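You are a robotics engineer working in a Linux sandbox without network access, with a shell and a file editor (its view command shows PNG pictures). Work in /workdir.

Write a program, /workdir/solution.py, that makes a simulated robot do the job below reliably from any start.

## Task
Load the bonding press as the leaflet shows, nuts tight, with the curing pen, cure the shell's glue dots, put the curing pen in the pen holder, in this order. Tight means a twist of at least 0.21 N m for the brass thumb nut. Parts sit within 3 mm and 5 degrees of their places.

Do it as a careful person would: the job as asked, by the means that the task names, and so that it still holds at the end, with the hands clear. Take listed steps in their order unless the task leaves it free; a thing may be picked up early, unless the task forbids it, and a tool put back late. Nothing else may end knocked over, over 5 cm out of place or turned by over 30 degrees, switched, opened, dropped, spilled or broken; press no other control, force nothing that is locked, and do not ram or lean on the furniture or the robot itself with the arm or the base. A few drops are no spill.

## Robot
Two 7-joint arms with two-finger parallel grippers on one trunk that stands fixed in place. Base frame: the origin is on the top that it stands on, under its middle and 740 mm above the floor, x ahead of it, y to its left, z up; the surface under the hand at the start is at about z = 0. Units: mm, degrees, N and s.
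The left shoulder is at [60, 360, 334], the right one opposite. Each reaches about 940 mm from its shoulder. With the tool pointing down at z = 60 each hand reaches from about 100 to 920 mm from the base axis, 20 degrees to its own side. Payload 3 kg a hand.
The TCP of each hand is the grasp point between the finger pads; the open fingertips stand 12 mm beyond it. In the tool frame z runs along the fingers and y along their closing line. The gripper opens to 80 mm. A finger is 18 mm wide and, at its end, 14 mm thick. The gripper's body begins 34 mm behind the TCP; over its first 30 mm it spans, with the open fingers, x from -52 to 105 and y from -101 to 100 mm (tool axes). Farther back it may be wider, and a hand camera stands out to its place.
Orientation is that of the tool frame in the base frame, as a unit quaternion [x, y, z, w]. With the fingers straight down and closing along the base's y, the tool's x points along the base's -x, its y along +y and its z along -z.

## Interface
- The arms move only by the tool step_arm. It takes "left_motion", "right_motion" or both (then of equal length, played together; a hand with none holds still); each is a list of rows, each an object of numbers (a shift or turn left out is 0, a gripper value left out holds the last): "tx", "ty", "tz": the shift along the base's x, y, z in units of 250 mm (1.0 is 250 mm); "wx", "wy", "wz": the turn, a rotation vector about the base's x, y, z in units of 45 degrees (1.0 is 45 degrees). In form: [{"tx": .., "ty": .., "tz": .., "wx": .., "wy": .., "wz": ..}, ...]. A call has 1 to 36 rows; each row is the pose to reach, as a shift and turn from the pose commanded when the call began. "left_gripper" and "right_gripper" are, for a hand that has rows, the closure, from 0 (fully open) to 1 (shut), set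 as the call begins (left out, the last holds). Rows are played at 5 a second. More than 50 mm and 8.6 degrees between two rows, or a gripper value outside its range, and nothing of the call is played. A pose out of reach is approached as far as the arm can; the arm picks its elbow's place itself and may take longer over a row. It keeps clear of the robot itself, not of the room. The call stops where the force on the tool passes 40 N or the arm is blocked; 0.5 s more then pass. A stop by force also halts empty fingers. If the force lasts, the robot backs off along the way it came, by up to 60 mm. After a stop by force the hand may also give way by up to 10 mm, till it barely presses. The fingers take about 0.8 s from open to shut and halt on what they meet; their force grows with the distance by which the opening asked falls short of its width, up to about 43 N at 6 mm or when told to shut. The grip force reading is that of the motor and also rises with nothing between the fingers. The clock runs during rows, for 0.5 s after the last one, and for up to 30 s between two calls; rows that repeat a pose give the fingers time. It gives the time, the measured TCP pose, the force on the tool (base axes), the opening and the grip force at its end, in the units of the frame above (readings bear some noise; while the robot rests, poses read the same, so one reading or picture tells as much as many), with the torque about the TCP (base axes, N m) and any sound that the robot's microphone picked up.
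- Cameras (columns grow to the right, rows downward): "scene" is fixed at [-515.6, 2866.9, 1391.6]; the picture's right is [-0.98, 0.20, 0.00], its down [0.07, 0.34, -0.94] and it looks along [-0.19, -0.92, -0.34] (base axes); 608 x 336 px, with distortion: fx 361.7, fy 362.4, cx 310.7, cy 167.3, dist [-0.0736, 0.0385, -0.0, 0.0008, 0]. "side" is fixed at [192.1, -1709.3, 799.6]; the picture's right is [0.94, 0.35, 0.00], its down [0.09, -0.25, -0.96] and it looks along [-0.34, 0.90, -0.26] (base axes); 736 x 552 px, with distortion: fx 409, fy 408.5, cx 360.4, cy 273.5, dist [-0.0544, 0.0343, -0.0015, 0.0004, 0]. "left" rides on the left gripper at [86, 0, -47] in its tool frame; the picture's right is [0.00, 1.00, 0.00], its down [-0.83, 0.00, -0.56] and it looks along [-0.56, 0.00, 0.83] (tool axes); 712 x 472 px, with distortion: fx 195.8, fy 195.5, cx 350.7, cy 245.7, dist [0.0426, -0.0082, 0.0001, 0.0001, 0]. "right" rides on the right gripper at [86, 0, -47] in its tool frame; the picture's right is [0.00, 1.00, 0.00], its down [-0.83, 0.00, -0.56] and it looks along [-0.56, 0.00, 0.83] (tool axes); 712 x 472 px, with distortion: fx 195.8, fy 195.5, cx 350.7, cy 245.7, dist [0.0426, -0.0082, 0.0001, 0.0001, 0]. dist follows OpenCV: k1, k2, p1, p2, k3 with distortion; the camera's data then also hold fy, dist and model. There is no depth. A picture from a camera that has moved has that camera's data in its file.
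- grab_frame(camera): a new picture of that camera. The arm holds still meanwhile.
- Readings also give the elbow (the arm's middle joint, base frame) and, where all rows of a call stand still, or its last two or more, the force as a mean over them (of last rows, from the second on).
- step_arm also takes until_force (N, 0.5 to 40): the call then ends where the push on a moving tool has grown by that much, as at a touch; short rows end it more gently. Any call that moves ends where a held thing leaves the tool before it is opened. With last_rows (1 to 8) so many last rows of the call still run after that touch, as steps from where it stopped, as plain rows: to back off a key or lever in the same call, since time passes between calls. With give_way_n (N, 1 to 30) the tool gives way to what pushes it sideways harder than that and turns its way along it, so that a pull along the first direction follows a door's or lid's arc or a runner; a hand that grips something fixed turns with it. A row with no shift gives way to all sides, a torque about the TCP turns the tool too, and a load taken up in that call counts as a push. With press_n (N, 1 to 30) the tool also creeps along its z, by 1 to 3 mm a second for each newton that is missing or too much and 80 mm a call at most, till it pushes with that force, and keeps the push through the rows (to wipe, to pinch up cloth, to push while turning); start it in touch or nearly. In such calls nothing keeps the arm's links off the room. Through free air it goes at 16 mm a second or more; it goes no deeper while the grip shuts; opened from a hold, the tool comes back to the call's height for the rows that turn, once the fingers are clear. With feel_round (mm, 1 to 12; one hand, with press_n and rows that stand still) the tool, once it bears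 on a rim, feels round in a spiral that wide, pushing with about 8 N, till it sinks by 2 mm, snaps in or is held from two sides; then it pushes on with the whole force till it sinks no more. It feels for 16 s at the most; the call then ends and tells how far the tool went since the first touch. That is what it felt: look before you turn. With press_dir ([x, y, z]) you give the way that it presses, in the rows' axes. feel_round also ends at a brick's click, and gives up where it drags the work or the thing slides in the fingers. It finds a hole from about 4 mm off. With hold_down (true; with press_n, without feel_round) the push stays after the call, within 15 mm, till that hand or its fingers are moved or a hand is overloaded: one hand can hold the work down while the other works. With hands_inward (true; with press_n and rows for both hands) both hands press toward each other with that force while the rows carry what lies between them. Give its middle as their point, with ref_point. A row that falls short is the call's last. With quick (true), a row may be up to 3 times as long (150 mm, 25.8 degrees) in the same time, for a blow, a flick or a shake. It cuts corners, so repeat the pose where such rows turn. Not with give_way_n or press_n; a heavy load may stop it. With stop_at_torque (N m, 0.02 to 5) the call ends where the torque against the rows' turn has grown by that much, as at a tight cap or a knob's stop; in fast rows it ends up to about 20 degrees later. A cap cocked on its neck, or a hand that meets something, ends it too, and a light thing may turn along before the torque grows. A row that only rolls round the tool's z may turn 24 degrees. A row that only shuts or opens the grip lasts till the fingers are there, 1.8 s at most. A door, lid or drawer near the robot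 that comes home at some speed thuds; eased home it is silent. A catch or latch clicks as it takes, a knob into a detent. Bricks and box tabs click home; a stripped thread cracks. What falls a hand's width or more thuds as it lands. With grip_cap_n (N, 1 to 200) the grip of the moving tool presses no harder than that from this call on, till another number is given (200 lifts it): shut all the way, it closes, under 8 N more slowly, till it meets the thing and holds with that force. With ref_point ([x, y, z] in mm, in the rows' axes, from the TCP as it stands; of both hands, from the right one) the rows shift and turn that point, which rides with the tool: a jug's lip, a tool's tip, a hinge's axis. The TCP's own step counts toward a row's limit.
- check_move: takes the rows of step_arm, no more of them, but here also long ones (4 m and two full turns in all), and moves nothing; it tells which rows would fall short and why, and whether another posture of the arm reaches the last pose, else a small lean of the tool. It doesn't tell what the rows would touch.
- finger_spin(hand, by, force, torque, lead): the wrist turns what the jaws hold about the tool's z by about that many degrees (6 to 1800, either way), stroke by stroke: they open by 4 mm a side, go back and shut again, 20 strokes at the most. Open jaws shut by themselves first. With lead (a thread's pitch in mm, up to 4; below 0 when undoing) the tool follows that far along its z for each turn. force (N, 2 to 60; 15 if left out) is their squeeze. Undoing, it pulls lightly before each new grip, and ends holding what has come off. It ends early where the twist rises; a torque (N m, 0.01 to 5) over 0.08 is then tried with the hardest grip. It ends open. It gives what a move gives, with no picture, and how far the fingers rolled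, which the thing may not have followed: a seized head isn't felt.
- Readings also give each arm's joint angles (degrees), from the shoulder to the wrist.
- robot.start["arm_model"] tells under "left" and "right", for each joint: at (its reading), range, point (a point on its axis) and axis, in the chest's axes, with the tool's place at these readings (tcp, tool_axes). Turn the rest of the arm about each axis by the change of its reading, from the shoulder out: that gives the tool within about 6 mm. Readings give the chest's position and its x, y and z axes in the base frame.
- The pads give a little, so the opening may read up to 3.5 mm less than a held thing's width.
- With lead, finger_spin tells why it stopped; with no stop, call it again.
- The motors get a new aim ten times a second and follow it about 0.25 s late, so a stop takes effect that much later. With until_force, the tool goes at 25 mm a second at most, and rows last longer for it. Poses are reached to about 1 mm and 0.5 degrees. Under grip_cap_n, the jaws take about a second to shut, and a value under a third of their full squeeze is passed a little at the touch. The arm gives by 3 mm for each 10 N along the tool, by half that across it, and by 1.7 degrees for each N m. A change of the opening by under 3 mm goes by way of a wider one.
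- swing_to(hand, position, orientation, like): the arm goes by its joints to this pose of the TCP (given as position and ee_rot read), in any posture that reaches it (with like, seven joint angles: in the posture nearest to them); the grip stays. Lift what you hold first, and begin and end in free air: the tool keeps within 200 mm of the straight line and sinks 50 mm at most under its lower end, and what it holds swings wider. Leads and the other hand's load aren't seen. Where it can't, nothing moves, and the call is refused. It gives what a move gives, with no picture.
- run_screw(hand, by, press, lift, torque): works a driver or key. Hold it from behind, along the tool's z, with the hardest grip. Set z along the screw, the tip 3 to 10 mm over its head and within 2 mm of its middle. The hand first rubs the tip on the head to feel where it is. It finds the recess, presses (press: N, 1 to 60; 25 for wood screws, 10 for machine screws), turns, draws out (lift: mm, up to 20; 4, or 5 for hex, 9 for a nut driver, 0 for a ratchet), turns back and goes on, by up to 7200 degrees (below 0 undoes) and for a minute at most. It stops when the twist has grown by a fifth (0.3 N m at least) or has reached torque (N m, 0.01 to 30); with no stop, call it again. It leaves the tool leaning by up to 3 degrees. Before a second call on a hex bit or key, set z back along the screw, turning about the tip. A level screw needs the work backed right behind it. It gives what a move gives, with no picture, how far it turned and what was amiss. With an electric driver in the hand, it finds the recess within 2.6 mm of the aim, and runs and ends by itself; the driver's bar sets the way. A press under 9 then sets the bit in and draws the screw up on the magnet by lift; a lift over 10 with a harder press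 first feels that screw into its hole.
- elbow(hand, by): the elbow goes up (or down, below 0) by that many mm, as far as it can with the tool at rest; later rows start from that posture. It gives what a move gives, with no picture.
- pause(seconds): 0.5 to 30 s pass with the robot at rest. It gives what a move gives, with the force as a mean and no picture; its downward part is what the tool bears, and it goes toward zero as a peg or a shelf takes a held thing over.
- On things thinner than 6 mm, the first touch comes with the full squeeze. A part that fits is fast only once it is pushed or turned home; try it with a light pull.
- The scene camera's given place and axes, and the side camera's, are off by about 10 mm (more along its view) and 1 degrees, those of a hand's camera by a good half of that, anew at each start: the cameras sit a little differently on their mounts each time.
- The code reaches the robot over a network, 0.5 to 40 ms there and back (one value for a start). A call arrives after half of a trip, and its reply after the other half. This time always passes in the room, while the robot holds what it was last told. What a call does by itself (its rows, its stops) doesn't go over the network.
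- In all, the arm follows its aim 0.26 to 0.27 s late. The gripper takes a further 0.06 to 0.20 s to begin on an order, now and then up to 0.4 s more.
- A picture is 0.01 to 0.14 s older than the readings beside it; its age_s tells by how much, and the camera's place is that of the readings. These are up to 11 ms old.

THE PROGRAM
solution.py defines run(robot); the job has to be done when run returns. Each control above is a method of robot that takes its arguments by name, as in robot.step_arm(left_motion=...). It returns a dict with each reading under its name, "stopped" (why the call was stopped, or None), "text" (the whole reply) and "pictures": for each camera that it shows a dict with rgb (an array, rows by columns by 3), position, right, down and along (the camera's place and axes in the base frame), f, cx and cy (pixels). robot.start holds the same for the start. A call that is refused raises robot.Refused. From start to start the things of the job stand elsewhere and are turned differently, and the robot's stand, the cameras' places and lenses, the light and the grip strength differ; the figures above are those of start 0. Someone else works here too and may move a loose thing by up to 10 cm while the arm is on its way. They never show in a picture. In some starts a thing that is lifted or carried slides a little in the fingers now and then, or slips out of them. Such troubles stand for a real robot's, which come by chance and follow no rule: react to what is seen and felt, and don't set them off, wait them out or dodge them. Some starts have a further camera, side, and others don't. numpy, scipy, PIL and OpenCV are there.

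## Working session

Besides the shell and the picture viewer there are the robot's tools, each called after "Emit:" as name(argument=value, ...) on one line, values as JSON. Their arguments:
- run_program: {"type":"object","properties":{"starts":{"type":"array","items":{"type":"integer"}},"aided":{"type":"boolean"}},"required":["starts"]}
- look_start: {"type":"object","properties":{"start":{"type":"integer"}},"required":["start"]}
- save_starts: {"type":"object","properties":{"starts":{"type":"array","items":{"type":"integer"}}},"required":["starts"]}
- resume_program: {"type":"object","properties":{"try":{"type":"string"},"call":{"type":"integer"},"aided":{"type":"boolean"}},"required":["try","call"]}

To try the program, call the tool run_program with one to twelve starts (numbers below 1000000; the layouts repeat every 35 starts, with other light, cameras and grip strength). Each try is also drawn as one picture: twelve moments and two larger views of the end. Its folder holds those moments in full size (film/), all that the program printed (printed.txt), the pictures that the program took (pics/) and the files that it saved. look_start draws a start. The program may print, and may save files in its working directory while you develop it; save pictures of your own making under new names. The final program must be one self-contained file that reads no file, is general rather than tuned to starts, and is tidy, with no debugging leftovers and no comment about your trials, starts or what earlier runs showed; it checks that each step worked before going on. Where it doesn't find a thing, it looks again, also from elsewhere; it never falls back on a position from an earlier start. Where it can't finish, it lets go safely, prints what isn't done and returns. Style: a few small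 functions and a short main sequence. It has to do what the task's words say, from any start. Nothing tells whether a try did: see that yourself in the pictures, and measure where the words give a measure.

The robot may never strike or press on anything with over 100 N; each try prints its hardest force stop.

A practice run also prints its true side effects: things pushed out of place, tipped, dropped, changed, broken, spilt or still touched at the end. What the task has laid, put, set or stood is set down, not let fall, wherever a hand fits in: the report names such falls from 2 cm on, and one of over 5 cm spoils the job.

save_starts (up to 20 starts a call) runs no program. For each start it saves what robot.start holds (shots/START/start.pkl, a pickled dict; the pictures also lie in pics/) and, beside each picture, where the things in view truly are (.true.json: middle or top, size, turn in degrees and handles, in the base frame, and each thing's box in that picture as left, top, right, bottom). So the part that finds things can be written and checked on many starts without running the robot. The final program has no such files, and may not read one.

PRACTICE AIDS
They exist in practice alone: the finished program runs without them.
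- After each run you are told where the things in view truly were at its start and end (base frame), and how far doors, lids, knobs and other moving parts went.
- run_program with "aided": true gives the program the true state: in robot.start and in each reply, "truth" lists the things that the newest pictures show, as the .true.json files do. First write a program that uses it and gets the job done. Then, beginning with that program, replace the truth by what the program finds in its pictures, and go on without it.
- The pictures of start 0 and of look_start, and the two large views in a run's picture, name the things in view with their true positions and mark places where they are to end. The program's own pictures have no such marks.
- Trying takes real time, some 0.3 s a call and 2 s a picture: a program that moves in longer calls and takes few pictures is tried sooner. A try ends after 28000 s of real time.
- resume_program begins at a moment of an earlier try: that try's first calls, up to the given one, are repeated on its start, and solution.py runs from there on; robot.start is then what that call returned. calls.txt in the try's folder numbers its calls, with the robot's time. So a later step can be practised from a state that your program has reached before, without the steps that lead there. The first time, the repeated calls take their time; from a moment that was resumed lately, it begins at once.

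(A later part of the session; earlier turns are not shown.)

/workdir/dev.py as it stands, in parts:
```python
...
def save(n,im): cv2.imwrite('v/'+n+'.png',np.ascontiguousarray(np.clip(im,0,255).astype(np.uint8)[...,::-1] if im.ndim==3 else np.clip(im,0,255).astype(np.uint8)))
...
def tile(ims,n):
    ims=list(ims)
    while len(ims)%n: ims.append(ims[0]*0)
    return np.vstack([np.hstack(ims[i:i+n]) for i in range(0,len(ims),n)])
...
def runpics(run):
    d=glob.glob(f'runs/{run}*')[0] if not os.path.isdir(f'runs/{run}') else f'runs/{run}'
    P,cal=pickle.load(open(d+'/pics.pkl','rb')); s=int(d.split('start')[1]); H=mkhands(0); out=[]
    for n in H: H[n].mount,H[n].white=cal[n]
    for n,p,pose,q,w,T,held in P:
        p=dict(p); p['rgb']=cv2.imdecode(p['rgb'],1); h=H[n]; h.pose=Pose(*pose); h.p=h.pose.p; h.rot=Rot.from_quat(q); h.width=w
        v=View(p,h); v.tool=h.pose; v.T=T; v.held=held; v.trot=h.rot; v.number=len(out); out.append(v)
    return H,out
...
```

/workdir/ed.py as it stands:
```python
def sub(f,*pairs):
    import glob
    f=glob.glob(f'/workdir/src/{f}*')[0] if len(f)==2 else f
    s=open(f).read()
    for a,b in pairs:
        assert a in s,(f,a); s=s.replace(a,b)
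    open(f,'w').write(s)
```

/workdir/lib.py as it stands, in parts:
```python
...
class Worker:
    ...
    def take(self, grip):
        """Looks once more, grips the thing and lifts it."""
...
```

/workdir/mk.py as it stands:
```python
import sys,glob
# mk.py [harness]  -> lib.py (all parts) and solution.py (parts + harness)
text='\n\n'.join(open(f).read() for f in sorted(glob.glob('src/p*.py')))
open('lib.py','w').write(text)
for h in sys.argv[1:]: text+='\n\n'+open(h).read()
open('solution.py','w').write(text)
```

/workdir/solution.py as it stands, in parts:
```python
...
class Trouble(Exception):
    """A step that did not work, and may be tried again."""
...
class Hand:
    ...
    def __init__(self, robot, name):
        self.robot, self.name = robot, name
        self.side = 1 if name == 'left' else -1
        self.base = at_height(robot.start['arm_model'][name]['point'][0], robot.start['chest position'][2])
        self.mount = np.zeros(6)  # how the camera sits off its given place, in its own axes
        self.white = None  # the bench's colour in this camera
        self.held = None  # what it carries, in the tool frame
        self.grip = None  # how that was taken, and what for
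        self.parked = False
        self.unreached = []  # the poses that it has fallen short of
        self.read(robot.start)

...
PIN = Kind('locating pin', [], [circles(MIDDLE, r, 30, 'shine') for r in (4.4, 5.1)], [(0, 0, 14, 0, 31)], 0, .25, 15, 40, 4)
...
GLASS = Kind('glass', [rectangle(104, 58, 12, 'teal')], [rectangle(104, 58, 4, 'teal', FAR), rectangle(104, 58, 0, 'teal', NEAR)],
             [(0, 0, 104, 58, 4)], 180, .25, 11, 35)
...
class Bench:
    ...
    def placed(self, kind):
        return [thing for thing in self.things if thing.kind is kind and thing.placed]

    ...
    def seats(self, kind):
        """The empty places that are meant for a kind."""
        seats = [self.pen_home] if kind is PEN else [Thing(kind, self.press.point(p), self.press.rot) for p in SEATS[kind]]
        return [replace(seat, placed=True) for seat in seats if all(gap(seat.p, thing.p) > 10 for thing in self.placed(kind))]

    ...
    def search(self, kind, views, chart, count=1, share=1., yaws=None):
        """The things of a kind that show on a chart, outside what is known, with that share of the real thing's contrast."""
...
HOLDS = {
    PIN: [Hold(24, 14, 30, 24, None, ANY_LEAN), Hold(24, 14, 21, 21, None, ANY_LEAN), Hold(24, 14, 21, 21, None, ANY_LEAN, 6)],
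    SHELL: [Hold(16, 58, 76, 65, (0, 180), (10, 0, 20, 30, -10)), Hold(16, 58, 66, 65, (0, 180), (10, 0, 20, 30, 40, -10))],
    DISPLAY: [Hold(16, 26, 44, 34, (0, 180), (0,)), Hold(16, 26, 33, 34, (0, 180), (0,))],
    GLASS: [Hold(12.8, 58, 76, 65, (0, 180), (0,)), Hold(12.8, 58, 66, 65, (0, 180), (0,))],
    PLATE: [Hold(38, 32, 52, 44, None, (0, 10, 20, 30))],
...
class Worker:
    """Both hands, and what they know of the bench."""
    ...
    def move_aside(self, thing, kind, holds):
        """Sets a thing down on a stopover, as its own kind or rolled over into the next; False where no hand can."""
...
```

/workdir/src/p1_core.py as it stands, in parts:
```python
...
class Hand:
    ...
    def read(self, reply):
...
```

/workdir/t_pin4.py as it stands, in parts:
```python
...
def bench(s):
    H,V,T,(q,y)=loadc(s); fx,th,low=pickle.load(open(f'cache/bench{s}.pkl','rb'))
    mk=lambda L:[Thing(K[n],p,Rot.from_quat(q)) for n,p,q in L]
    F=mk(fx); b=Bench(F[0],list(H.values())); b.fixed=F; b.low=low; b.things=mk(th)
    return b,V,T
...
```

Emit:
run_program(starts=[172,174,175,176,177,178,179,180,181,182])

```text
start 172: the program ran to its end; ended at 2688 s after 1786 calls; force stops 11, the hardest at 51 N; side effects: none; picture: runs/064_start172/film.png
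truly, at the start (base frame, mm): locating pin middle [376.0, 51.0, 16.0], turned -106.0 degrees; locating pin middle [484.0, 122.0, 16.0], turned 7.0 degrees; locating pin middle [211.0, -161.0, 16.0], turned 114.0 degrees; grey cover shell middle [93.0, 132.0, 7.0], turned -142.0 degrees; green display middle [430.0, -240.0, 5.0], turned -27.0 degrees; cover glass middle [524.0, 35.0, 2.0], turned -95.0 degrees; black pressure plate middle [249.0, -527.0, 23.0], turned 64.0 degrees; brass thumb nut middle [403.0, -480.0, 7.0], turned -24.0 degrees; brass thumb nut middle [412.0, -337.0, 7.0], turned -20.0 degrees; curing pen middle [390.0, -620.0, 67.0], turned -90.0 degrees; pen holder top [390.0, -620.0, 6.0], turned -90.0 degrees; leaflet middle [621.0, -279.0, 133.0], turned -85.0 degrees
truly, at the end (base frame, mm): locating pin middle [437.0, -324.0, 7.0], turned 4.0 degrees; locating pin middle [80.0, -174.0, 7.0], turned -111.0 degrees; locating pin middle [144.0, -111.0, 7.0], turned -50.0 degrees; grey cover shell middle [258.0, -250.0, 70.0], turned 90.0 degrees; green display middle [258.0, -250.0, 71.0], turned 90.0 degrees; cover glass middle [316.0, -254.0, 66.0], turned -90.0 degrees; black pressure plate middle [274.0, -250.0, 99.0], turned 90.0 degrees; brass thumb nut middle [403.0, -480.0, 7.0], turned -24.0 degrees; brass thumb nut middle [412.0, -337.0, 7.0], turned -20.0 degrees; curing pen middle [390.0, -620.0, 67.0], turned -90.0 degrees; pen holder top [390.0, -620.0, 6.0], turned -90.0 degrees
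Trying again: the locating pin is not where it was
Trying again: the left hand could not get to [ 239. -214.  118.]
Trying again: the right hand could not get to [380. 260.  62.]
Trying again: the shell slipped out of the fingers
Trying again: the glass slipped out of the fingers
Stopped, since no hand can get at the locating pin. Not done: loading the pressure plate, tightening the nuts, curing the glue dots and putting the pen back

start 174: the program ran to its end; ended at 1497 s after 899 calls; force stops 0; side effects: none; picture: runs/064_start174/film.png
truly, at the start (base frame, mm): locating pin middle [433.0, 195.0, 16.0], turned 97.0 degrees; locating pin middle [323.0, 338.0, 16.0], turned -135.0 degrees; locating pin middle [396.0, -134.0, 16.0], turned 133.0 degrees; grey cover shell middle [399.0, 474.0, 7.0], turned 18.0 degrees; green display middle [432.0, 75.0, 5.0], turned 96.0 degrees; cover glass middle [432.0, 338.0, 14.0], turned -95.0 degrees; black pressure plate middle [195.0, -251.0, 23.0], turned -69.0 degrees; curing pen middle [390.0, -320.0, 67.0], turned -90.0 degrees; pen holder top [390.0, -320.0, 6.0], turned -90.0 degrees; leaflet middle [650.0, 87.0, 133.0], turned -88.0 degrees
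truly, at the end (base frame, mm): locating pin middle [312.0, 86.0, 70.0], turned -2.0 degrees; locating pin middle [238.0, 14.0, 70.0], turned 176.0 degrees; locating pin middle [312.0, 14.0, 70.0], turned 114.0 degrees; grey cover shell middle [275.0, 50.0, 70.0], turned -90.0 degrees; cover glass middle [277.0, 50.0, 79.0], turned -90.0 degrees; black pressure plate middle [275.0, 50.0, 104.0], turned 90.0 degrees; brass thumb nut middle [275.0, -28.0, 107.0], turned -66.0 degrees; curing pen middle [392.0, -319.0, 67.0], turned -90.0 degrees; pen holder top [390.0, -320.0, 6.0], turned -90.0 degrees; green valve middle [385.0, -1020.0, 24.0], turned -90.0 degrees; throttle plate middle [290.0, -1020.0, 6.0], turned -90.0 degrees; blue valve middle [385.0, -1075.0, 24.0], turned -90.0 degrees; throttle plate middle [290.0, -1075.0, 6.0], turned -90.0 degrees
Trying again: the locating pin is not where it was
Trying again: the thumb nut slipped out of the fingers
Trying again: the upturned nut slipped out of the fingers

start 175: the program ran to its end; ended at 1290 s after 729 calls; force stops 0; side effects: none; picture: runs/064_start175/film.png
truly, at the start (base frame, mm): locating pin middle [364.0, 172.0, 16.0], turned -74.0 degrees; locating pin middle [388.0, 208.0, 16.0], turned 126.0 degrees; locating pin middle [316.0, 431.0, 16.0], turned 7.0 degrees; grey cover shell middle [578.0, 338.0, 7.0], turned 129.0 degrees; green display middle [414.0, 86.0, 5.0], turned 92.0 degrees; cover glass middle [496.0, 326.0, 16.0], turned -93.0 degrees; black pressure plate middle [358.0, -160.0, 23.0], turned -83.0 degrees; brass thumb nut middle [442.0, -109.0, 7.0], turned 150.0 degrees; brass thumb nut middle [385.0, 15.0, 7.0], turned -2.0 degrees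; curing pen middle [390.0, -320.0, 67.0], turned -90.0 degrees; pen holder top [390.0, -320.0, 6.0], turned -90.0 degrees; leaflet middle [637.0, 29.0, 133.0], turned -96.0 degrees
truly, at the end (base frame, mm): locating pin middle [312.0, 86.0, 70.0], turned -166.0 degrees; locating pin middle [312.0, 14.0, 70.0], turned 85.0 degrees; locating pin middle [238.0, 14.0, 70.0], turned -171.0 degrees; grey cover shell middle [276.0, 50.0, 70.0], turned 90.0 degrees; green display middle [277.0, 50.0, 72.0], turned 90.0 degrees; cover glass middle [275.0, 50.0, 79.0], turned -90.0 degrees; black pressure plate middle [275.0, 49.0, 104.0], turned -90.0 degrees; brass thumb nut middle [275.0, -28.0, 106.0], turned 175.0 degrees; brass thumb nut middle [275.0, 128.0, 106.0], turned -159.0 degrees; curing pen middle [390.0, -320.0, 67.0], turned -90.0 degrees; pen holder top [390.0, -320.0, 6.0], turned -90.0 degrees; green valve middle [385.0, -1020.0, 24.0], turned -90.0 degrees; throttle plate middle [290.0, -1020.0, 6.0], turned -90.0 degrees; blue valve middle [385.0, -1075.0, 24.0], turned -90.0 degrees; throttle plate middle [290.0, -1075.0, 6.0], turned -90.0 degrees
Trying again: the glass is not where it was

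start 176: the program ran to its end; ended at 1185 s after 657 calls; force stops 0; side effects: none; picture: runs/064_start176/film.png
truly, at the start (base frame, mm): locating pin middle [353.0, 215.0, 16.0], turned -32.0 degrees; locating pin middle [407.0, 36.0, 16.0], turned -37.0 degrees; grey cover shell middle [254.0, 514.0, 7.0], turned 31.0 degrees; green display middle [419.0, 154.0, 5.0], turned 2.0 degrees; cover glass middle [440.0, 351.0, 16.0], turned -80.0 degrees; black pressure plate middle [137.0, -143.0, 23.0], turned -69.0 degrees; brass thumb nut middle [471.0, -1.0, 7.0], turned -20.0 degrees; brass thumb nut middle [408.0, -184.0, 7.0], turned -163.0 degrees; curing pen middle [390.0, -320.0, 67.0], turned -90.0 degrees; pen holder top [390.0, -320.0, 6.0], turned -90.0 degrees; leaflet middle [642.0, 55.0, 133.0], turned -83.0 degrees
truly, at the end (base frame, mm): locating pin middle [312.0, 14.0, 70.0], turned -105.0 degrees; locating pin middle [238.0, 14.0, 70.0], turned -135.0 degrees; locating pin middle [312.0, 87.0, 70.0], turned 75.0 degrees; grey cover shell middle [275.0, 50.0, 70.0], turned -91.0 degrees; green display middle [275.0, 50.0, 72.0], turned 88.0 degrees; cover glass middle [275.0, 50.0, 79.0], turned -90.0 degrees; black pressure plate middle [275.0, 50.0, 103.0], turned -90.0 degrees; brass thumb nut middle [275.0, -28.0, 106.0], turned -155.0 degrees; curing pen middle [391.0, -320.0, 67.0], turned -90.0 degrees; pen holder top [390.0, -320.0, 6.0], turned -90.0 degrees; green valve middle [385.0, -1020.0, 24.0], turned -90.0 degrees; throttle plate middle [290.0, -1020.0, 6.0], turned -90.0 degrees; blue valve middle [385.0, -1075.0, 24.0], turned -90.0 degrees; throttle plate middle [290.0, -1075.0,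 6.0], turned -90.0 degrees
Trying again: the locating pin slipped out of the fingers

start 177: the program ran to its end; ended at 1465 s after 746 calls; force stops 0; side effects: none; picture: runs/064_start177/film.png
truly, at the start (base frame, mm): locating pin middle [458.0, -27.0, 16.0], turned -25.0 degrees; locating pin middle [448.0, -94.0, 16.0], turned 165.0 degrees; grey cover shell middle [419.0, 109.0, 7.0], turned -164.0 degrees; green display middle [372.0, 306.0, 5.0], turned 90.0 degrees; cover glass middle [443.0, 226.0, 16.0], turned -94.0 degrees; black pressure plate middle [458.0, -380.0, 23.0], turned -86.0 degrees; brass thumb nut middle [475.0, -183.0, 7.0], turned -135.0 degrees; brass thumb nut middle [334.0, -330.0, 7.0], turned -105.0 degrees; curing pen middle [390.0, -420.0, 67.0], turned -90.0 degrees; pen holder top [390.0, -420.0, 6.0], turned -90.0 degrees; leaflet middle [619.0, -6.0, 133.0], turned -87.0 degrees
truly, at the end (base frame, mm): locating pin middle [238.0, -85.0, 70.0], turned 158.0 degrees; locating pin middle [312.0, -14.0, 70.0], turned -66.0 degrees; locating pin middle [312.0, -86.0, 70.0], turned 155.0 degrees; grey cover shell middle [275.0, -50.0, 70.0], turned -90.0 degrees; cover glass middle [276.0, -50.0, 79.0], turned -90.0 degrees; black pressure plate middle [276.0, -49.0, 103.0], turned 90.0 degrees; brass thumb nut middle [275.0, -128.0, 106.0], turned -104.0 degrees; curing pen middle [390.0, -420.0, 67.0], turned -91.0 degrees; pen holder top [390.0, -420.0, 6.0], turned -90.0 degrees

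start 178: the program ran to its end; ended at 1228 s after 650 calls; force stops 0; side effects: none; picture: runs/064_start178/film.png
truly, at the start (base frame, mm): locating pin middle [485.0, 72.0, 16.0], turned 15.0 degrees; locating pin middle [516.0, -96.0, 16.0], turned -147.0 degrees; grey cover shell middle [178.0, 271.0, 7.0], turned 68.0 degrees; green display middle [362.0, 342.0, 5.0], turned 123.0 degrees; cover glass middle [353.0, 138.0, 2.0], turned -105.0 degrees; black pressure plate middle [285.0, -285.0, 23.0], turned 137.0 degrees; brass thumb nut middle [493.0, -7.0, 7.0], turned -57.0 degrees; brass thumb nut middle [431.0, -501.0, 7.0], turned 55.0 degrees; curing pen middle [390.0, -420.0, 67.0], turned -90.0 degrees; pen holder top [390.0, -420.0, 6.0], turned -90.0 degrees; leaflet middle [648.0, -25.0, 133.0], turned -90.0 degrees
truly, at the end (base frame, mm): locating pin middle [238.0, -86.0, 70.0], turned -51.0 degrees; locating pin middle [238.0, -14.0, 70.0], turned -84.0 degrees; locating pin middle [312.0, -86.0, 70.0], turned 74.0 degrees; locating pin middle [311.0, -14.0, 70.0], turned 43.0 degrees; grey cover shell middle [275.0, -49.0, 70.0], turned -90.0 degrees; green display middle [275.0, -49.0, 72.0], turned 91.0 degrees; cover glass middle [275.0, -51.0, 79.0], turned -90.0 degrees; black pressure plate middle [276.0, -51.0, 103.0], turned 90.0 degrees; brass thumb nut middle [275.0, -128.0, 106.0], turned 142.0 degrees; curing pen middle [390.0, -420.0, 67.0], turned -90.0 degrees; pen holder top [390.0, -420.0, 6.0], turned -90.0 degrees

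start 179: the program ran to its end; ended at 1153 s after 611 calls; force stops 0; side effects: none; picture: runs/064_start179/film.png
truly, at the start (base frame, mm): locating pin middle [314.0, 59.0, 16.0], turned 78.0 degrees; locating pin middle [354.0, 55.0, 16.0], turned -117.0 degrees; locating pin middle [349.0, 93.0, 16.0], turned 68.0 degrees; grey cover shell middle [294.0, 218.0, 7.0], turned -136.0 degrees; green display middle [8.0, 241.0, 5.0], turned -119.0 degrees; cover glass middle [360.0, 335.0, 16.0], turned -75.0 degrees; black pressure plate middle [189.0, -153.0, 23.0], turned -112.0 degrees; brass thumb nut middle [378.0, -218.0, 7.0], turned 66.0 degrees; brass thumb nut middle [313.0, -73.0, 7.0], turned 154.0 degrees; curing pen middle [290.0, -320.0, 67.0], turned -90.0 degrees; pen holder top [290.0, -320.0, 6.0], turned -90.0 degrees; leaflet middle [536.0, 36.0, 133.0], turned -96.0 degrees
truly, at the end (base frame, mm): grey cover shell middle [176.0, 51.0, 70.0], turned 90.0 degrees; cover glass middle [174.0, 50.0, 79.0], turned -89.0 degrees; black pressure plate middle [174.0, 49.0, 103.0], turned -90.0 degrees; brass thumb nut middle [175.0, -28.0, 106.0], turned -114.0 degrees; brass thumb nut middle [175.0, 128.0, 106.0], turned 84.0 degrees; curing pen middle [290.0, -320.0, 67.0], turned -90.0 degrees; pen holder top [290.0, -320.0, 6.0], turned -90.0 degrees; green valve middle [285.0, -1020.0, 24.0], turned -90.0 degrees; blue valve middle [285.0, -1075.0, 24.0], turned -90.0 degrees; throttle plate middle [190.0, -1020.0, 6.0], turned -90.0 degrees

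start 180: the program ran to its end; ended at 1152 s after 606 calls; force stops 0; side effects: none; picture: runs/064_start180/film.png
truly, at the start (base frame, mm): locating pin middle [370.0, 189.0, 16.0], turned 91.0 degrees; locating pin middle [431.0, 37.0, 16.0], turned 81.0 degrees; locating pin middle [475.0, 56.0, 16.0], turned 115.0 degrees; grey cover shell middle [365.0, 337.0, 7.0], turned 68.0 degrees; green display middle [537.0, 350.0, 5.0], turned -67.0 degrees; cover glass middle [455.0, 330.0, 16.0], turned -90.0 degrees; black pressure plate middle [168.0, -137.0, 23.0], turned -11.0 degrees; brass thumb nut middle [492.0, -345.0, 7.0], turned -51.0 degrees; curing pen middle [390.0, -320.0, 67.0], turned -90.0 degrees; pen holder top [390.0, -320.0, 6.0], turned -90.0 degrees; leaflet middle [635.0, 72.0, 133.0], turned -98.0 degrees
truly, at the end (base frame, mm): grey cover shell middle [276.0, 50.0, 70.0], turned -90.0 degrees; green display middle [276.0, 49.0, 72.0], turned -90.0 degrees; cover glass middle [275.0, 50.0, 79.0], turned -90.0 degrees; black pressure plate middle [275.0, 51.0, 104.0], turned 91.0 degrees; curing pen middle [390.0, -319.0, 67.0], turned -90.0 degrees; pen holder top [390.0, -320.0, 6.0], turned -90.0 degrees; green valve middle [385.0, -1020.0, 24.0], turned -90.0 degrees; throttle plate middle [290.0, -1020.0, 6.0], turned -90.0 degrees; blue valve middle [385.0, -1075.0, 24.0], turned -90.0 degrees; throttle plate middle [290.0, -1075.0, 6.0], turned -90.0 degrees

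start 181: the program ran to its end; ended at 1746 s after 1106 calls; force stops 2, the hardest at 40 N; side effects: none; picture: runs/064_start181/film.png
truly, at the start (base frame, mm): locating pin middle [591.0, 305.0, 16.0], turned 145.0 degrees; locating pin middle [461.0, 93.0, 16.0], turned 30.0 degrees; grey cover shell middle [450.0, 463.0, 7.0], turned 108.0 degrees; green display middle [93.0, 134.0, 5.0], turned -1.0 degrees; cover glass middle [442.0, 353.0, 15.0], turned -87.0 degrees; black pressure plate middle [244.0, -239.0, 23.0], turned -95.0 degrees; brass thumb nut middle [431.0, -155.0, 7.0], turned 8.0 degrees; curing pen middle [390.0, -320.0, 67.0], turned -90.0 degrees; pen holder top [390.0, -320.0, 6.0], turned -90.0 degrees; leaflet middle [632.0, 48.0, 133.0], turned -99.0 degrees
truly, at the end (base frame, mm): locating pin middle [312.0, 14.0, 70.0], turned 71.0 degrees; locating pin middle [311.0, 86.0, 70.0], turned -117.0 degrees; locating pin middle [238.0, 14.0, 70.0], turned -10.0 degrees; grey cover shell middle [275.0, 50.0, 70.0], turned 90.0 degrees; cover glass middle [275.0, 50.0, 79.0], turned -90.0 degrees; black pressure plate middle [275.0, 50.0, 104.0], turned -90.0 degrees; brass thumb nut middle [275.0, -28.0, 107.0], turned 71.0 degrees; curing pen middle [390.0, -321.0, 67.0], turned -91.0 degrees; pen holder top [390.0, -320.0, 6.0], turned -90.0 degrees; green valve middle [385.0, -1020.0, 24.0], turned -90.0 degrees; throttle plate middle [290.0, -1020.0, 6.0], turned -90.0 degrees; blue valve middle [385.0, -1075.0, 24.0], turned -90.0 degrees; throttle plate middle [290.0, -1075.0, 6.0], turned -90.0 degrees
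Trying again: the right hand could not get to [275.  49. 119.]
Trying again: the fingers did not get hold of the thumb nut
Trying again: the thumb nut slipped out of the fingers

start 182: the program ran to its end; ended at 1616 s after 866 calls; force stops 3, the hardest at 40 N; side effects: none; picture: runs/064_start182/film.png
truly, at the start (base frame, mm): locating pin middle [365.0, 60.0, 16.0], turned -136.0 degrees; locating pin middle [341.0, -52.0, 16.0], turned -95.0 degrees; grey cover shell middle [344.0, 146.0, 7.0], turned 67.0 degrees; green display middle [584.0, 237.0, 5.0], turned 82.0 degrees; cover glass middle [443.0, 270.0, 16.0], turned -86.0 degrees; black pressure plate middle [265.0, -362.0, 23.0], turned -87.0 degrees; brass thumb nut middle [377.0, -259.0, 7.0], turned -136.0 degrees; brass thumb nut middle [407.0, -203.0, 7.0], turned 117.0 degrees; curing pen middle [390.0, -420.0, 67.0], turned -90.0 degrees; pen holder top [390.0, -420.0, 6.0], turned -90.0 degrees; leaflet middle [624.0, -30.0, 133.0], turned -93.0 degrees
truly, at the end (base frame, mm): locating pin middle [312.0, -14.0, 70.0], turned 145.0 degrees; locating pin middle [238.0, -14.0, 70.0], turned 86.0 degrees; locating pin middle [239.0, -86.0, 70.0], turned -4.0 degrees; locating pin middle [312.0, -85.0, 70.0], turned -112.0 degrees; grey cover shell middle [275.0, -50.0, 70.0], turned 90.0 degrees; green display middle [275.0, -50.0, 72.0], turned 90.0 degrees; cover glass middle [275.0, -50.0, 79.0], turned -90.0 degrees; black pressure plate middle [275.0, -50.0, 103.0], turned 90.0 degrees; brass thumb nut middle [275.0, 28.0, 106.0], turned -171.0 degrees; brass thumb nut middle [275.0, -128.0, 106.0], turned 16.0 degrees; curing pen middle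 [391.0, -420.0, 67.0], turned -91.0 degrees; pen holder top [390.0, -420.0, 6.0], turned -90.0 degrees
Trying again: the locating pin is not where it was
Trying again: the locating pin is not where it was
```

```bash
cd /workdir; cp solution.py final_064.py; grep -v check_move runs/064_start172/calls.txt | awk 'NF>4' | head -20 | cut -c1-200; cat > seq.py <<'E'
import sys, glob, json, re, os, cv2, numpy as np
sys.argv=sys.argv[:1]+sys.argv[1:]
def load(f):
    j=json.load(open(f[:-4]+'.json')); return cv2.imread(f), j
def proj(j,P):
    d=P-np.array(j['position']); x=d@j['right']; y=d@j['down']; z=np.maximum(d@j['along'],1); x=x/z; y=y/z
    k1,k2,p1,p2=j['dist'][:4]; r=np.minimum(x*x+y*y,5); g=1+(k1+k2*r)*r
    return np.stack([j['cx']+j['f']*x*g, j['cy']+j['fy']*y*g],-1).astype(np.float32)
def chart(f,c,z,hx,hy,s):
    im,j=load(f); X,Y=np.meshgrid(np.arange(hx,-hx,-1/s),np.arange(hy,-hy,-1/s),indexing='ij')
    return cv2.remap(im,proj(j,np.stack([X+c[0],Y+c[1],0*X+z],-1)),None,cv2.INTER_CUBIC)
def pics(r):
    fs=sorted((f for f in glob.glob(r+'/pics/*.png') if re.search('left|right',f) and not os.path.basename(f).startswith('000')),key=lambda f:int(os.path.basename(f).split('_')[0]))
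    ts=[float(l.split()[1]) for l in open(r+'/calls.txt') if 'grab_frame' in l]
    return list(zip(ts[-len(fs):],fs)),len(ts),len(fs)
E
python -u - <<'E'
from seq import *
P,a,b=pics('runs/064_start172'); print(a,b)
c=(275,-250); tiles=[]; last=-99
for t,f in P:
    j=json.load(open(f[:-4]+'.json')); u=proj(j,np.array([*c,70.]))
    if np.linalg.norm(np.array(j['position'])-[*c,70])<260 and 60<u[0]<650 and 40<u[1]<340 and t-last>22:
        last=t; im=chart(f,c,72,85,110,1.15).copy(); cv2.putText(im,f'{t:.0f}',(5,18),0,.6,(0,0,255),2); tiles.append(im)
print(len(tiles)); tiles=tiles[:42]
while len(tiles)%7: tiles.append(tiles[0]*0)
cv2.imwrite('v/a.png',np.vstack([np.hstack(tiles[k:k+7]) for k in range(0,len(tiles),7)]))
E
```

```text
287 287
54
```

View /workdir/v/a.png

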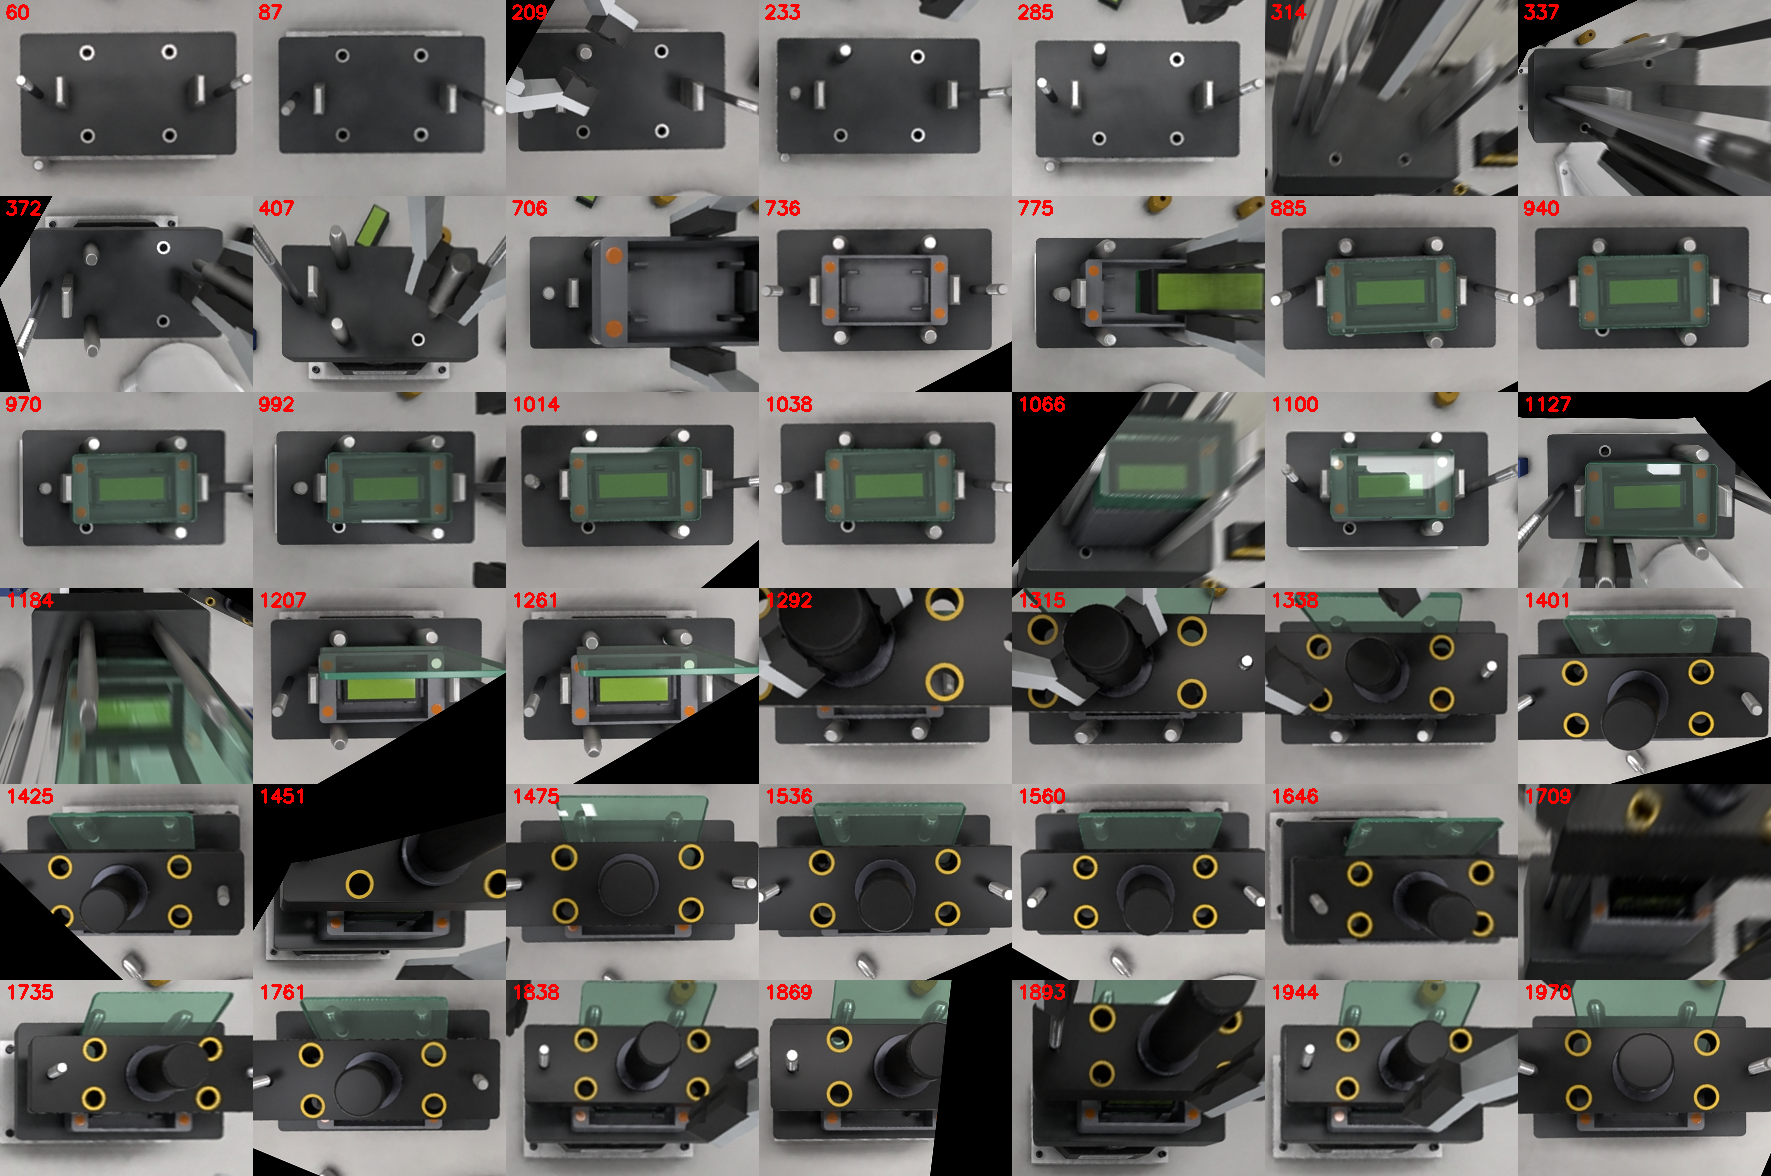

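```bash
cd /workdir; grep -HE "take \[. w[0-9]+ \([-0-9.]+,[-0-9.]+,(89|90)\.[0-9] " runs/0[3-6]*/log.txt | cut -c1-150; echo; for f in runs/0[4-6]*/log.txt; do grep -A1 "check_pins" $f | grep -q "find_near" && { echo $f $(grep -E "^ *[0-9]+ load |check_pins" -A1 $f | grep -E "^ *[0-9]+ load |find_near" | grep -B1 find_near | awk '{printf "%s %s %s; ",$1,$2,$3}') $(grep -c Stopped $(dirname $f)/printed.txt); }; done; cat h_slip.py; python -u - <<'E'
from dev import *
import re
for f in sorted(glob.glob('runs/0[3-6]*/log.txt')):
    s=open(f).read()
    for m in re.finditer(r'take \[. w\d+ \([-0-9.]+,[-0-9.]+,(89|90)\.\d [^\n]*\n((?:[^\n]*\n){0,8}?)[^\n]*->  #(\d+) w',s):
        try: P,_=pickle.load(open(f.replace('log.txt','pics.pkl'),'rb'))
        except Exception: continue
        print(f,[(t['name'][-7:],t['centre']) for t in P[int(m[3])][5] if re.search('glass|shell',t['name'])])
E
```

```text
runs/040_start49/log.txt:  862  take [l w76 (430.0,35.6,90.0 y-90 l62)->(380.0,152.2,23.8 y-90 l-23)]
runs/046_start82/log.txt:  936  take [r w76 (225.0,150.2,89.8 y90 l0)->(225.0,150.2,89.8 y90 l-0)]
runs/046_start82/log.txt:  965  take [r w76 (225.0,150.2,89.8 y90 l0)->(225.0,150.2,89.8 y90 l-0)]
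runs/053_start115/log.txt:  697    take [r w76 (444.8,-471.7,90.0 y60 l58)->(477.9,-508.5,23.8 y30 l-27)]
runs/054_start116/log.txt:  545  take [r w76 (224.6,0.2,89.8 y90 l0)->(224.6,0.2,89.8 y90 l-0)]
runs/057_start129/log.txt:  548  take [l w76 (274.8,-149.6,89.8 y-90 l0)->(274.8,-149.6,89.8 y-90 l-0)]
runs/057_start130/log.txt: 1676    take [r w24 (300.3,111.0,90.5 y-163 l0)->(270.0,-109.6,13.5 y120 l-0)]
runs/057_start130/log.txt: 2097    take [r w24 (301.7,109.2,90.5 y26 l0)->(260.0,-39.6,13.5 y90 l-0)]
runs/063_start163/log.txt:  453  take [l w76 (275.0,-149.8,89.8 y-90 l0)->(275.0,-149.8,89.8 y-90 l-0)]

runs/051_start39/log.txt 408 load glass; 441 find_near locating; 0
runs/053_start118/log.txt 342 load shell; 375 find_near locating; 0
runs/057_start128/log.txt 364 load glass; 439 find_near locating; 0
runs/057_start130/log.txt 1085 load shell; 1187 find_near locating; 1
runs/057_start131/log.txt 337 load glass; 369 find_near locating; -- ; 709 load pressure; 801 find_near locating; 1
runs/058_start131/log.txt 389 load glass; 458 find_near locating; 0
runs/058_start137/log.txt 1045 load glass; 1160 find_near locating; 1232 load pressure; 1272 find_near locating; 0
runs/059_start173/log.txt 232 load shell; 302 find_near locating; 0
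# ---- lets go of things at random
RNG = np.random.default_rng(); SLIPS = [0]; PLAN = {}; SHOTS = []
_take, _step, _fly = Worker.take, Hand.step, Worker.fly
def snap(w, label):
    b = w.bench; f = lambda t: (t.kind.name, t.p, t.rot.as_quat(), t.score, t.placed)
    SHOTS.append((label, len(PICS), CLOCK[0], None, None, [f(t) for t in b.fixed], [f(t) for t in b.things], cv2.imencode('.png', np.uint8(b.low))[1]))
    pickle.dump(SHOTS, open('shots.pkl', 'wb'))
def take(w, g):
    PLAN.clear(); _take(w, g)
    if SLIPS[0] < MOST and RNG.random() < CHANCE.get(g.thing.kind, .0): PLAN.update(how=RNG.choice(['way', 'end'], p=[.45, .55]), skip=RNG.integers(5) if g.thing.kind is PEN and g.goal.p[2] > 50 and RNG.random() < .3 else 4 if g.thing.kind is PEN and g.goal.p[2] > 50 else 0)
def fly(w, h, pose, opening=None):
    if h.held and PLAN:
        if PLAN['skip']: PLAN['skip'] -= 1
        else: PLAN['now'] = True
    return _fly(w, h, pose, opening)
def step(h, rows, opening=None, **o):
    if not (h.held and PLAN.get('now')): return _step(h, rows, opening, **o)
    n = len(rows); k = int(RNG.integers(n)) if PLAN['how'] == 'way' else max(0, n - 1 - int(RNG.integers(4)))
    PLAN.clear(); SLIPS[0] += 1; name = h.held.kind.name
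    if k: _step(h, rows[:k])
    base = rows[k - 1] if k else dict.fromkeys(rows[0], 0.)
    rest = [{a: r[a] - base[a] if a[0] == 't' else 0. for a in r} for r in rows[k:k + 3]]
    _step(h, rest, h.width + 9); _step(h, [{}] * 5, 0)
    h.stopped = 'the held thing left the tool'; say('FORCED', name, brief(h.pose)); snap(WORKER, name)
Worker.take, Hand.step, Worker.fly = take, step, fly
MOST = 6
CHANCE = {PIN: .3, SHELL: .45, DISPLAY: .45, GLASS: .45, PLATE: .45, NUT: .35, PEN: .5}
def short_nuts(worker):
    while seats := worker.bench.seats(NUT):
        grip = worker.pick_for(seats); worker.carry(grip.hand, grip.goal); worker.bench.things.append(grip.goal)
        spin(worker, grip.hand, grip.goal, 200)
STEPS = [(n, short_nuts if 'tighten' in n else f, *a) for n, f, *a in STEPS]
def is_pale(worker, dot): CURED[dot] += 1; return CURED[dot] > 1
CURED = Counter()
def retry(worker, step, *arguments):
    for _ in range(14):
        try:
            worker.recover(); return step(worker, *arguments)
        except Trouble as trouble:
            if 'slipped' not in str(trouble): print('Again:', trouble)
    raise GiveUp('it kept going wrong')
runs/040_start49/log.txt [('r shell', [430.0, 45.0, 52.0]), ('r glass', [362.0, 260.0, 2.0])]
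runs/063_start163/log.txt []
```

```bash
cd /workdir; for a in "063_start163 453" "057_start129 548" "054_start116 545"; do set -- $a; grep -A9 -E "^ *$2 +take" runs/$1/log.txt | cut -c1-170; done; python -u - <<'E'
from dev import *
import re
H,V=runpics('063_start163')
s=open('runs/063_start163/log.txt').read(); k=int(re.search(r' 453  take.*?->  #(\d+) w',s,re.S)[1])
save('a',tile([V[k-1].rgb,V[k].rgb],2))
E
```

```text
  453  take [l w76 (275.0,-149.8,89.8 y-90 l0)->(275.0,-149.8,89.8 y-90 l-0)]
  455   recheck <glass [ 275.  -149.8   77. ] y90.0> #58
  455    ->  <glass [ 275.6 -150.5   77. ] y90.0>
  468   ->  width 57.0 force 34.7
  468  lower left <glass [ 275.  -149.8   77. ] y90.0>
  468   check_hold left
  468    ->  #59 w57.0 held [-0.2  0.  12.9] centre [ 275.2 -151.5  114. ] 
  475   STOP l (275.1,-149.3,90.2 y-90 l-0) F [-0.4, -0.9, 0.8] 7 :  
  475   -> True (275.1,-149.3,90.2 y-90 l-0) F[-0.4, -0.9, 0.8]
  479  measure_at <glass [ 275.  -149.8   77. ] y90.0> [#60]
  548  take [l w76 (274.8,-149.6,89.8 y-90 l0)->(274.8,-149.6,89.8 y-90 l-0)]
  551   recheck <glass [ 274.8 -149.6   77. ] y90.0> #70
  551    ->  <glass [ 274.8 -150.    77. ] y89.8>TRUE[275.0, -150.0, 79.0] y-90.0 t0 z[77.0, 81.0]
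  566   ->  width 57.1 force 28.7
  568  lower left <glass [ 274.8 -149.6   77. ] y90.0>
  568   check_hold left
  568    ->  #71 w57.1 held [ 0.  0. 13.] centre [ 274.  -147.7  113.8] TRUE[274.0, -148.0, 114.0] y-90.0 t1 z[111.0, 116.0]
  575   STOP l (274.8,-150.1,93.7 y-90 l-0) F [-0.3, 1.4, -1.3] 5 :  
  575   check_hold left
  575    ->  #72 w57.1 held [ 0.  0. 13.] centre [ 274.8 -150.1   82.7] TRUE[275.0, -150.0, 83.0] y-90.0 t0 z[80.0, 85.0]
  545  take [r w76 (224.6,0.2,89.8 y90 l0)->(224.6,0.2,89.8 y90 l-0)]
  549   recheck <glass [224.6   0.2  77. ] y90.0> #72
  549    ->  <glass [224.3   0.1  77. ] y90.0>TRUE[225.0, 0.0, 79.0] y-90.0 t0 z[77.0, 81.0]
  563   ->  width 57.1 force 24.3
  564  lower right <glass [224.6   0.2  77. ] y90.0>
  564   check_hold right
  564    ->  #73 w57.1 held [-0.9  0.  14. ] centre [224.3   0.8 113.2] TRUE[224.0, 1.0, 113.0] y-90.0 t0 z[111.0, 115.0]
  571   STOP r (224.6,-0.3,93.1 y90 l-0) F [0.2, -2.5, 0.0] 6 :  
  571   check_hold right
  571    ->  #74 w57.1 held [-0.9  0.  14. ] centre [224.6   0.6  81.1] TRUE[225.0, 1.0, 81.0] y-90.0 t3 z[77.0, 86.0]
```

View /workdir/v/a.png

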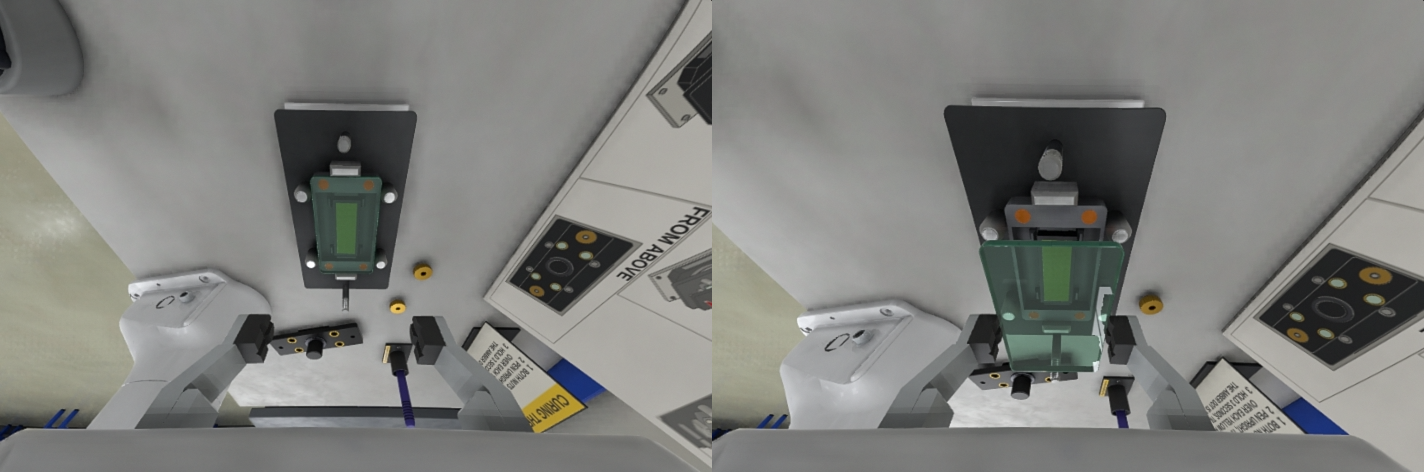

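```bash
cd /workdir; python -u - <<'E'
from ed import sub
sub('p6',("""def load(worker, kind):""","""def lift_off_glass(worker):
    \"\"\"Sets the glass aside again, since a pin that goes in beside it could tip it up.\"\"\"
    for glass in worker.bench.placed(GLASS):
        glass.placed, glass.checked = False, True
        worker.move_aside(glass, GLASS, HOLDS[GLASS])


def load(worker, kind):"""),
("""or worker.bench.seats(kind):
        grip""","""or worker.bench.seats(kind):
        if kind is GLASS:
            lift_off_glass(worker)
        grip"""))
E
cat > h_miss.py <<'E'
# ---- leaves one pin out till the glass is on
FAKED = [0]
_pf, _cp = Worker.pick_for, Worker.check_pins
def pick_for(w, goals):
    if goals[0].kind is PIN and len(goals) == 1 and not FAKED[0]:
        FAKED[0] = 1; w.bench.things.append(goals[0]); raise Trouble('faked')
    return _pf(w, goals)
def check_pins(w):
    if w.bench.placed(GLASS): _cp(w)
Worker.pick_for, Worker.check_pins = pick_for, check_pins
STEPS = STEPS[:5]
E
python mk.py h_log.py h_miss.py; python -m py_compile solution.py && echo ok
```

```text
ok
```

Emit:
run_program(starts=[144,149,170], aided=true)

```text
start 144: the program ran to its end; ended at 1459 s after 2028 calls; force stops 1, the hardest at 40 N; side effects: bp glass was dropped, not set down; picture: runs/065_start144/film.png
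truly, at the start (base frame, mm): locating pin middle [314.0, 59.0, 16.0], turned 78.0 degrees; locating pin middle [354.0, 55.0, 16.0], turned -117.0 degrees; locating pin middle [286.0, 299.0, 16.0], turned -158.0 degrees; locating pin middle [349.0, 93.0, 16.0], turned 68.0 degrees; grey cover shell middle [294.0, 218.0, 7.0], turned -136.0 degrees; green display middle [8.0, 241.0, 5.0], turned -119.0 degrees; cover glass middle [360.0, 335.0, 16.0], turned -75.0 degrees; black pressure plate middle [189.0, -153.0, 23.0], turned -112.0 degrees; brass thumb nut middle [378.0, -218.0, 7.0], turned 66.0 degrees; brass thumb nut middle [313.0, -73.0, 7.0], turned 154.0 degrees; curing pen middle [290.0, -320.0, 67.0], turned -90.0 degrees; pen holder top [290.0, -320.0, 6.0], turned -90.0 degrees; leaflet middle [536.0, 36.0, 133.0], turned -96.0 degrees
truly, at the end (base frame, mm): locating pin middle [212.0, 14.0, 70.0], turned -122.0 degrees; locating pin middle [212.0, 86.0, 70.0], turned 125.0 degrees; locating pin middle [138.0, 14.0, 70.0], turned -99.0 degrees; locating pin middle [138.0, 86.0, 70.0], turned 9.0 degrees; grey cover shell middle [176.0, 51.0, 71.0], turned 90.0 degrees; green display middle [176.0, 51.0, 72.0], turned 90.0 degrees; cover glass middle [174.0, 51.0, 79.0], turned -90.0 degrees; black pressure plate middle [189.0, -153.0, 23.0], turned -112.0 degrees; brass thumb nut middle [380.0, -221.0, 7.0], turned 73.0 degrees; brass thumb nut middle [313.0, -73.0, 7.0], turned 155.0 degrees; curing pen middle [290.0, -320.0, 67.0], turned -90.0 degrees; pen holder top [290.0, -320.0, 6.0], turned -90.0 degrees; green valve middle [285.0, -1020.0, 24.0], turned -90.0 degrees; blue valve middle [285.0, -1075.0, 24.0], turned -90.0 degrees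; throttle plate middle [190.0, -1020.0, 6.0], turned -90.0 degrees
Trying again: faked
Trying again: the glass slipped out of the fingers
Trying again: the glass slipped out of the fingers
Trying again: the glass slipped out of the fingers
Trying again: the glass slipped out of the fingers
Trying again: the glass slipped out of the fingers
Trying again: the glass slipped out of the fingers
Trying again: the glass slipped out of the fingers

start 149: the program ran to its end; ended at 588 s after 442 calls; force stops 2, the hardest at 40 N; side effects: none; picture: runs/065_start149/film.png
truly, at the start (base frame, mm): locating pin middle [434.0, 431.0, 16.0], turned 84.0 degrees; locating pin middle [365.0, 133.0, 16.0], turned -65.0 degrees; locating pin middle [452.0, 219.0, 16.0], turned -155.0 degrees; locating pin middle [566.0, 393.0, 16.0], turned 125.0 degrees; grey cover shell middle [408.0, -127.0, 7.0], turned 4.0 degrees; green display middle [356.0, 309.0, 5.0], turned 80.0 degrees; cover glass middle [434.0, 307.0, 14.0], turned -92.0 degrees; black pressure plate middle [175.0, -180.0, 23.0], turned 74.0 degrees; brass thumb nut middle [395.0, -216.0, 7.0], turned -23.0 degrees; brass thumb nut middle [276.0, -106.0, 7.0], turned -135.0 degrees; curing pen middle [390.0, -320.0, 67.0], turned -90.0 degrees; pen holder top [390.0, -320.0, 6.0], turned -90.0 degrees; leaflet middle [628.0, 59.0, 133.0], turned -96.0 degrees
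truly, at the end (base frame, mm): locating pin middle [238.0, 14.0, 70.0], turned -66.0 degrees; locating pin middle [312.0, 86.0, 70.0], turned -164.0 degrees; locating pin middle [312.0, 14.0, 70.0], turned -104.0 degrees; locating pin middle [238.0, 86.0, 70.0], turned -15.0 degrees; grey cover shell middle [275.0, 50.0, 71.0], turned 89.0 degrees; green display middle [275.0, 50.0, 72.0], turned 89.0 degrees; cover glass middle [275.0, 50.0, 79.0], turned -90.0 degrees; black pressure plate middle [175.0, -180.0, 23.0], turned 74.0 degrees; brass thumb nut middle [276.0, -106.0, 7.0], turned -135.0 degrees; curing pen middle [390.0, -320.0, 67.0], turned -90.0 degrees; pen holder top [390.0, -320.0, 6.0], turned -90.0 degrees; green valve middle [385.0, -1020.0, 24.0], turned -90.0 degrees; throttle plate middle [290.0, -1020.0, 6.0], turned -90.0 degrees; blue valve middle [385.0, -1075.0, 24.0], turned -90.0 degrees; throttle plate middle [290.0, -1075.0, 6.0], turned -90.0 degrees
Trying again: faked

start 170: the program ran to its end; ended at 564 s after 416 calls; force stops 0; side effects: none; picture: runs/065_start170/film.png
truly, at the start (base frame, mm): locating pin middle [470.0, 40.0, 16.0], turned -72.0 degrees; locating pin middle [489.0, -308.0, 16.0], turned 49.0 degrees; grey cover shell middle [186.0, 242.0, 7.0], turned -54.0 degrees; green display middle [467.0, -20.0, 5.0], turned 42.0 degrees; cover glass middle [552.0, 115.0, 2.0], turned -96.0 degrees; black pressure plate middle [231.0, -371.0, 23.0], turned 121.0 degrees; brass thumb nut middle [376.0, -321.0, 7.0], turned 1.0 degrees; brass thumb nut middle [227.0, -615.0, 7.0], turned -172.0 degrees; curing pen middle [390.0, -520.0, 67.0], turned -90.0 degrees; pen holder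 top [390.0, -520.0, 6.0], turned -90.0 degrees; leaflet middle [645.0, -174.0, 133.0], turned -91.0 degrees
truly, at the end (base frame, mm): locating pin middle [312.0, -186.0, 70.0], turned -132.0 degrees; locating pin middle [238.0, -114.0, 70.0], turned -151.0 degrees; locating pin middle [239.0, -186.0, 70.0], turned 124.0 degrees; locating pin middle [312.0, -114.0, 70.0], turned 39.0 degrees; grey cover shell middle [275.0, -149.0, 71.0], turned -89.0 degrees; green display middle [275.0, -150.0, 72.0], turned 91.0 degrees; cover glass middle [275.0, -150.0, 79.0], turned -90.0 degrees; black pressure plate middle [231.0, -371.0, 23.0], turned 121.0 degrees; brass thumb nut middle [376.0, -321.0, 7.0], turned 1.0 degrees; brass thumb nut middle [227.0, -615.0, 7.0], turned -172.0 degrees; curing pen middle [390.0, -520.0, 67.0], turned -90.0 degrees; pen holder top [390.0, -520.0, 6.0], turned -90.0 degrees
Trying again: the locating pin is not where it was
Trying again: faked
```

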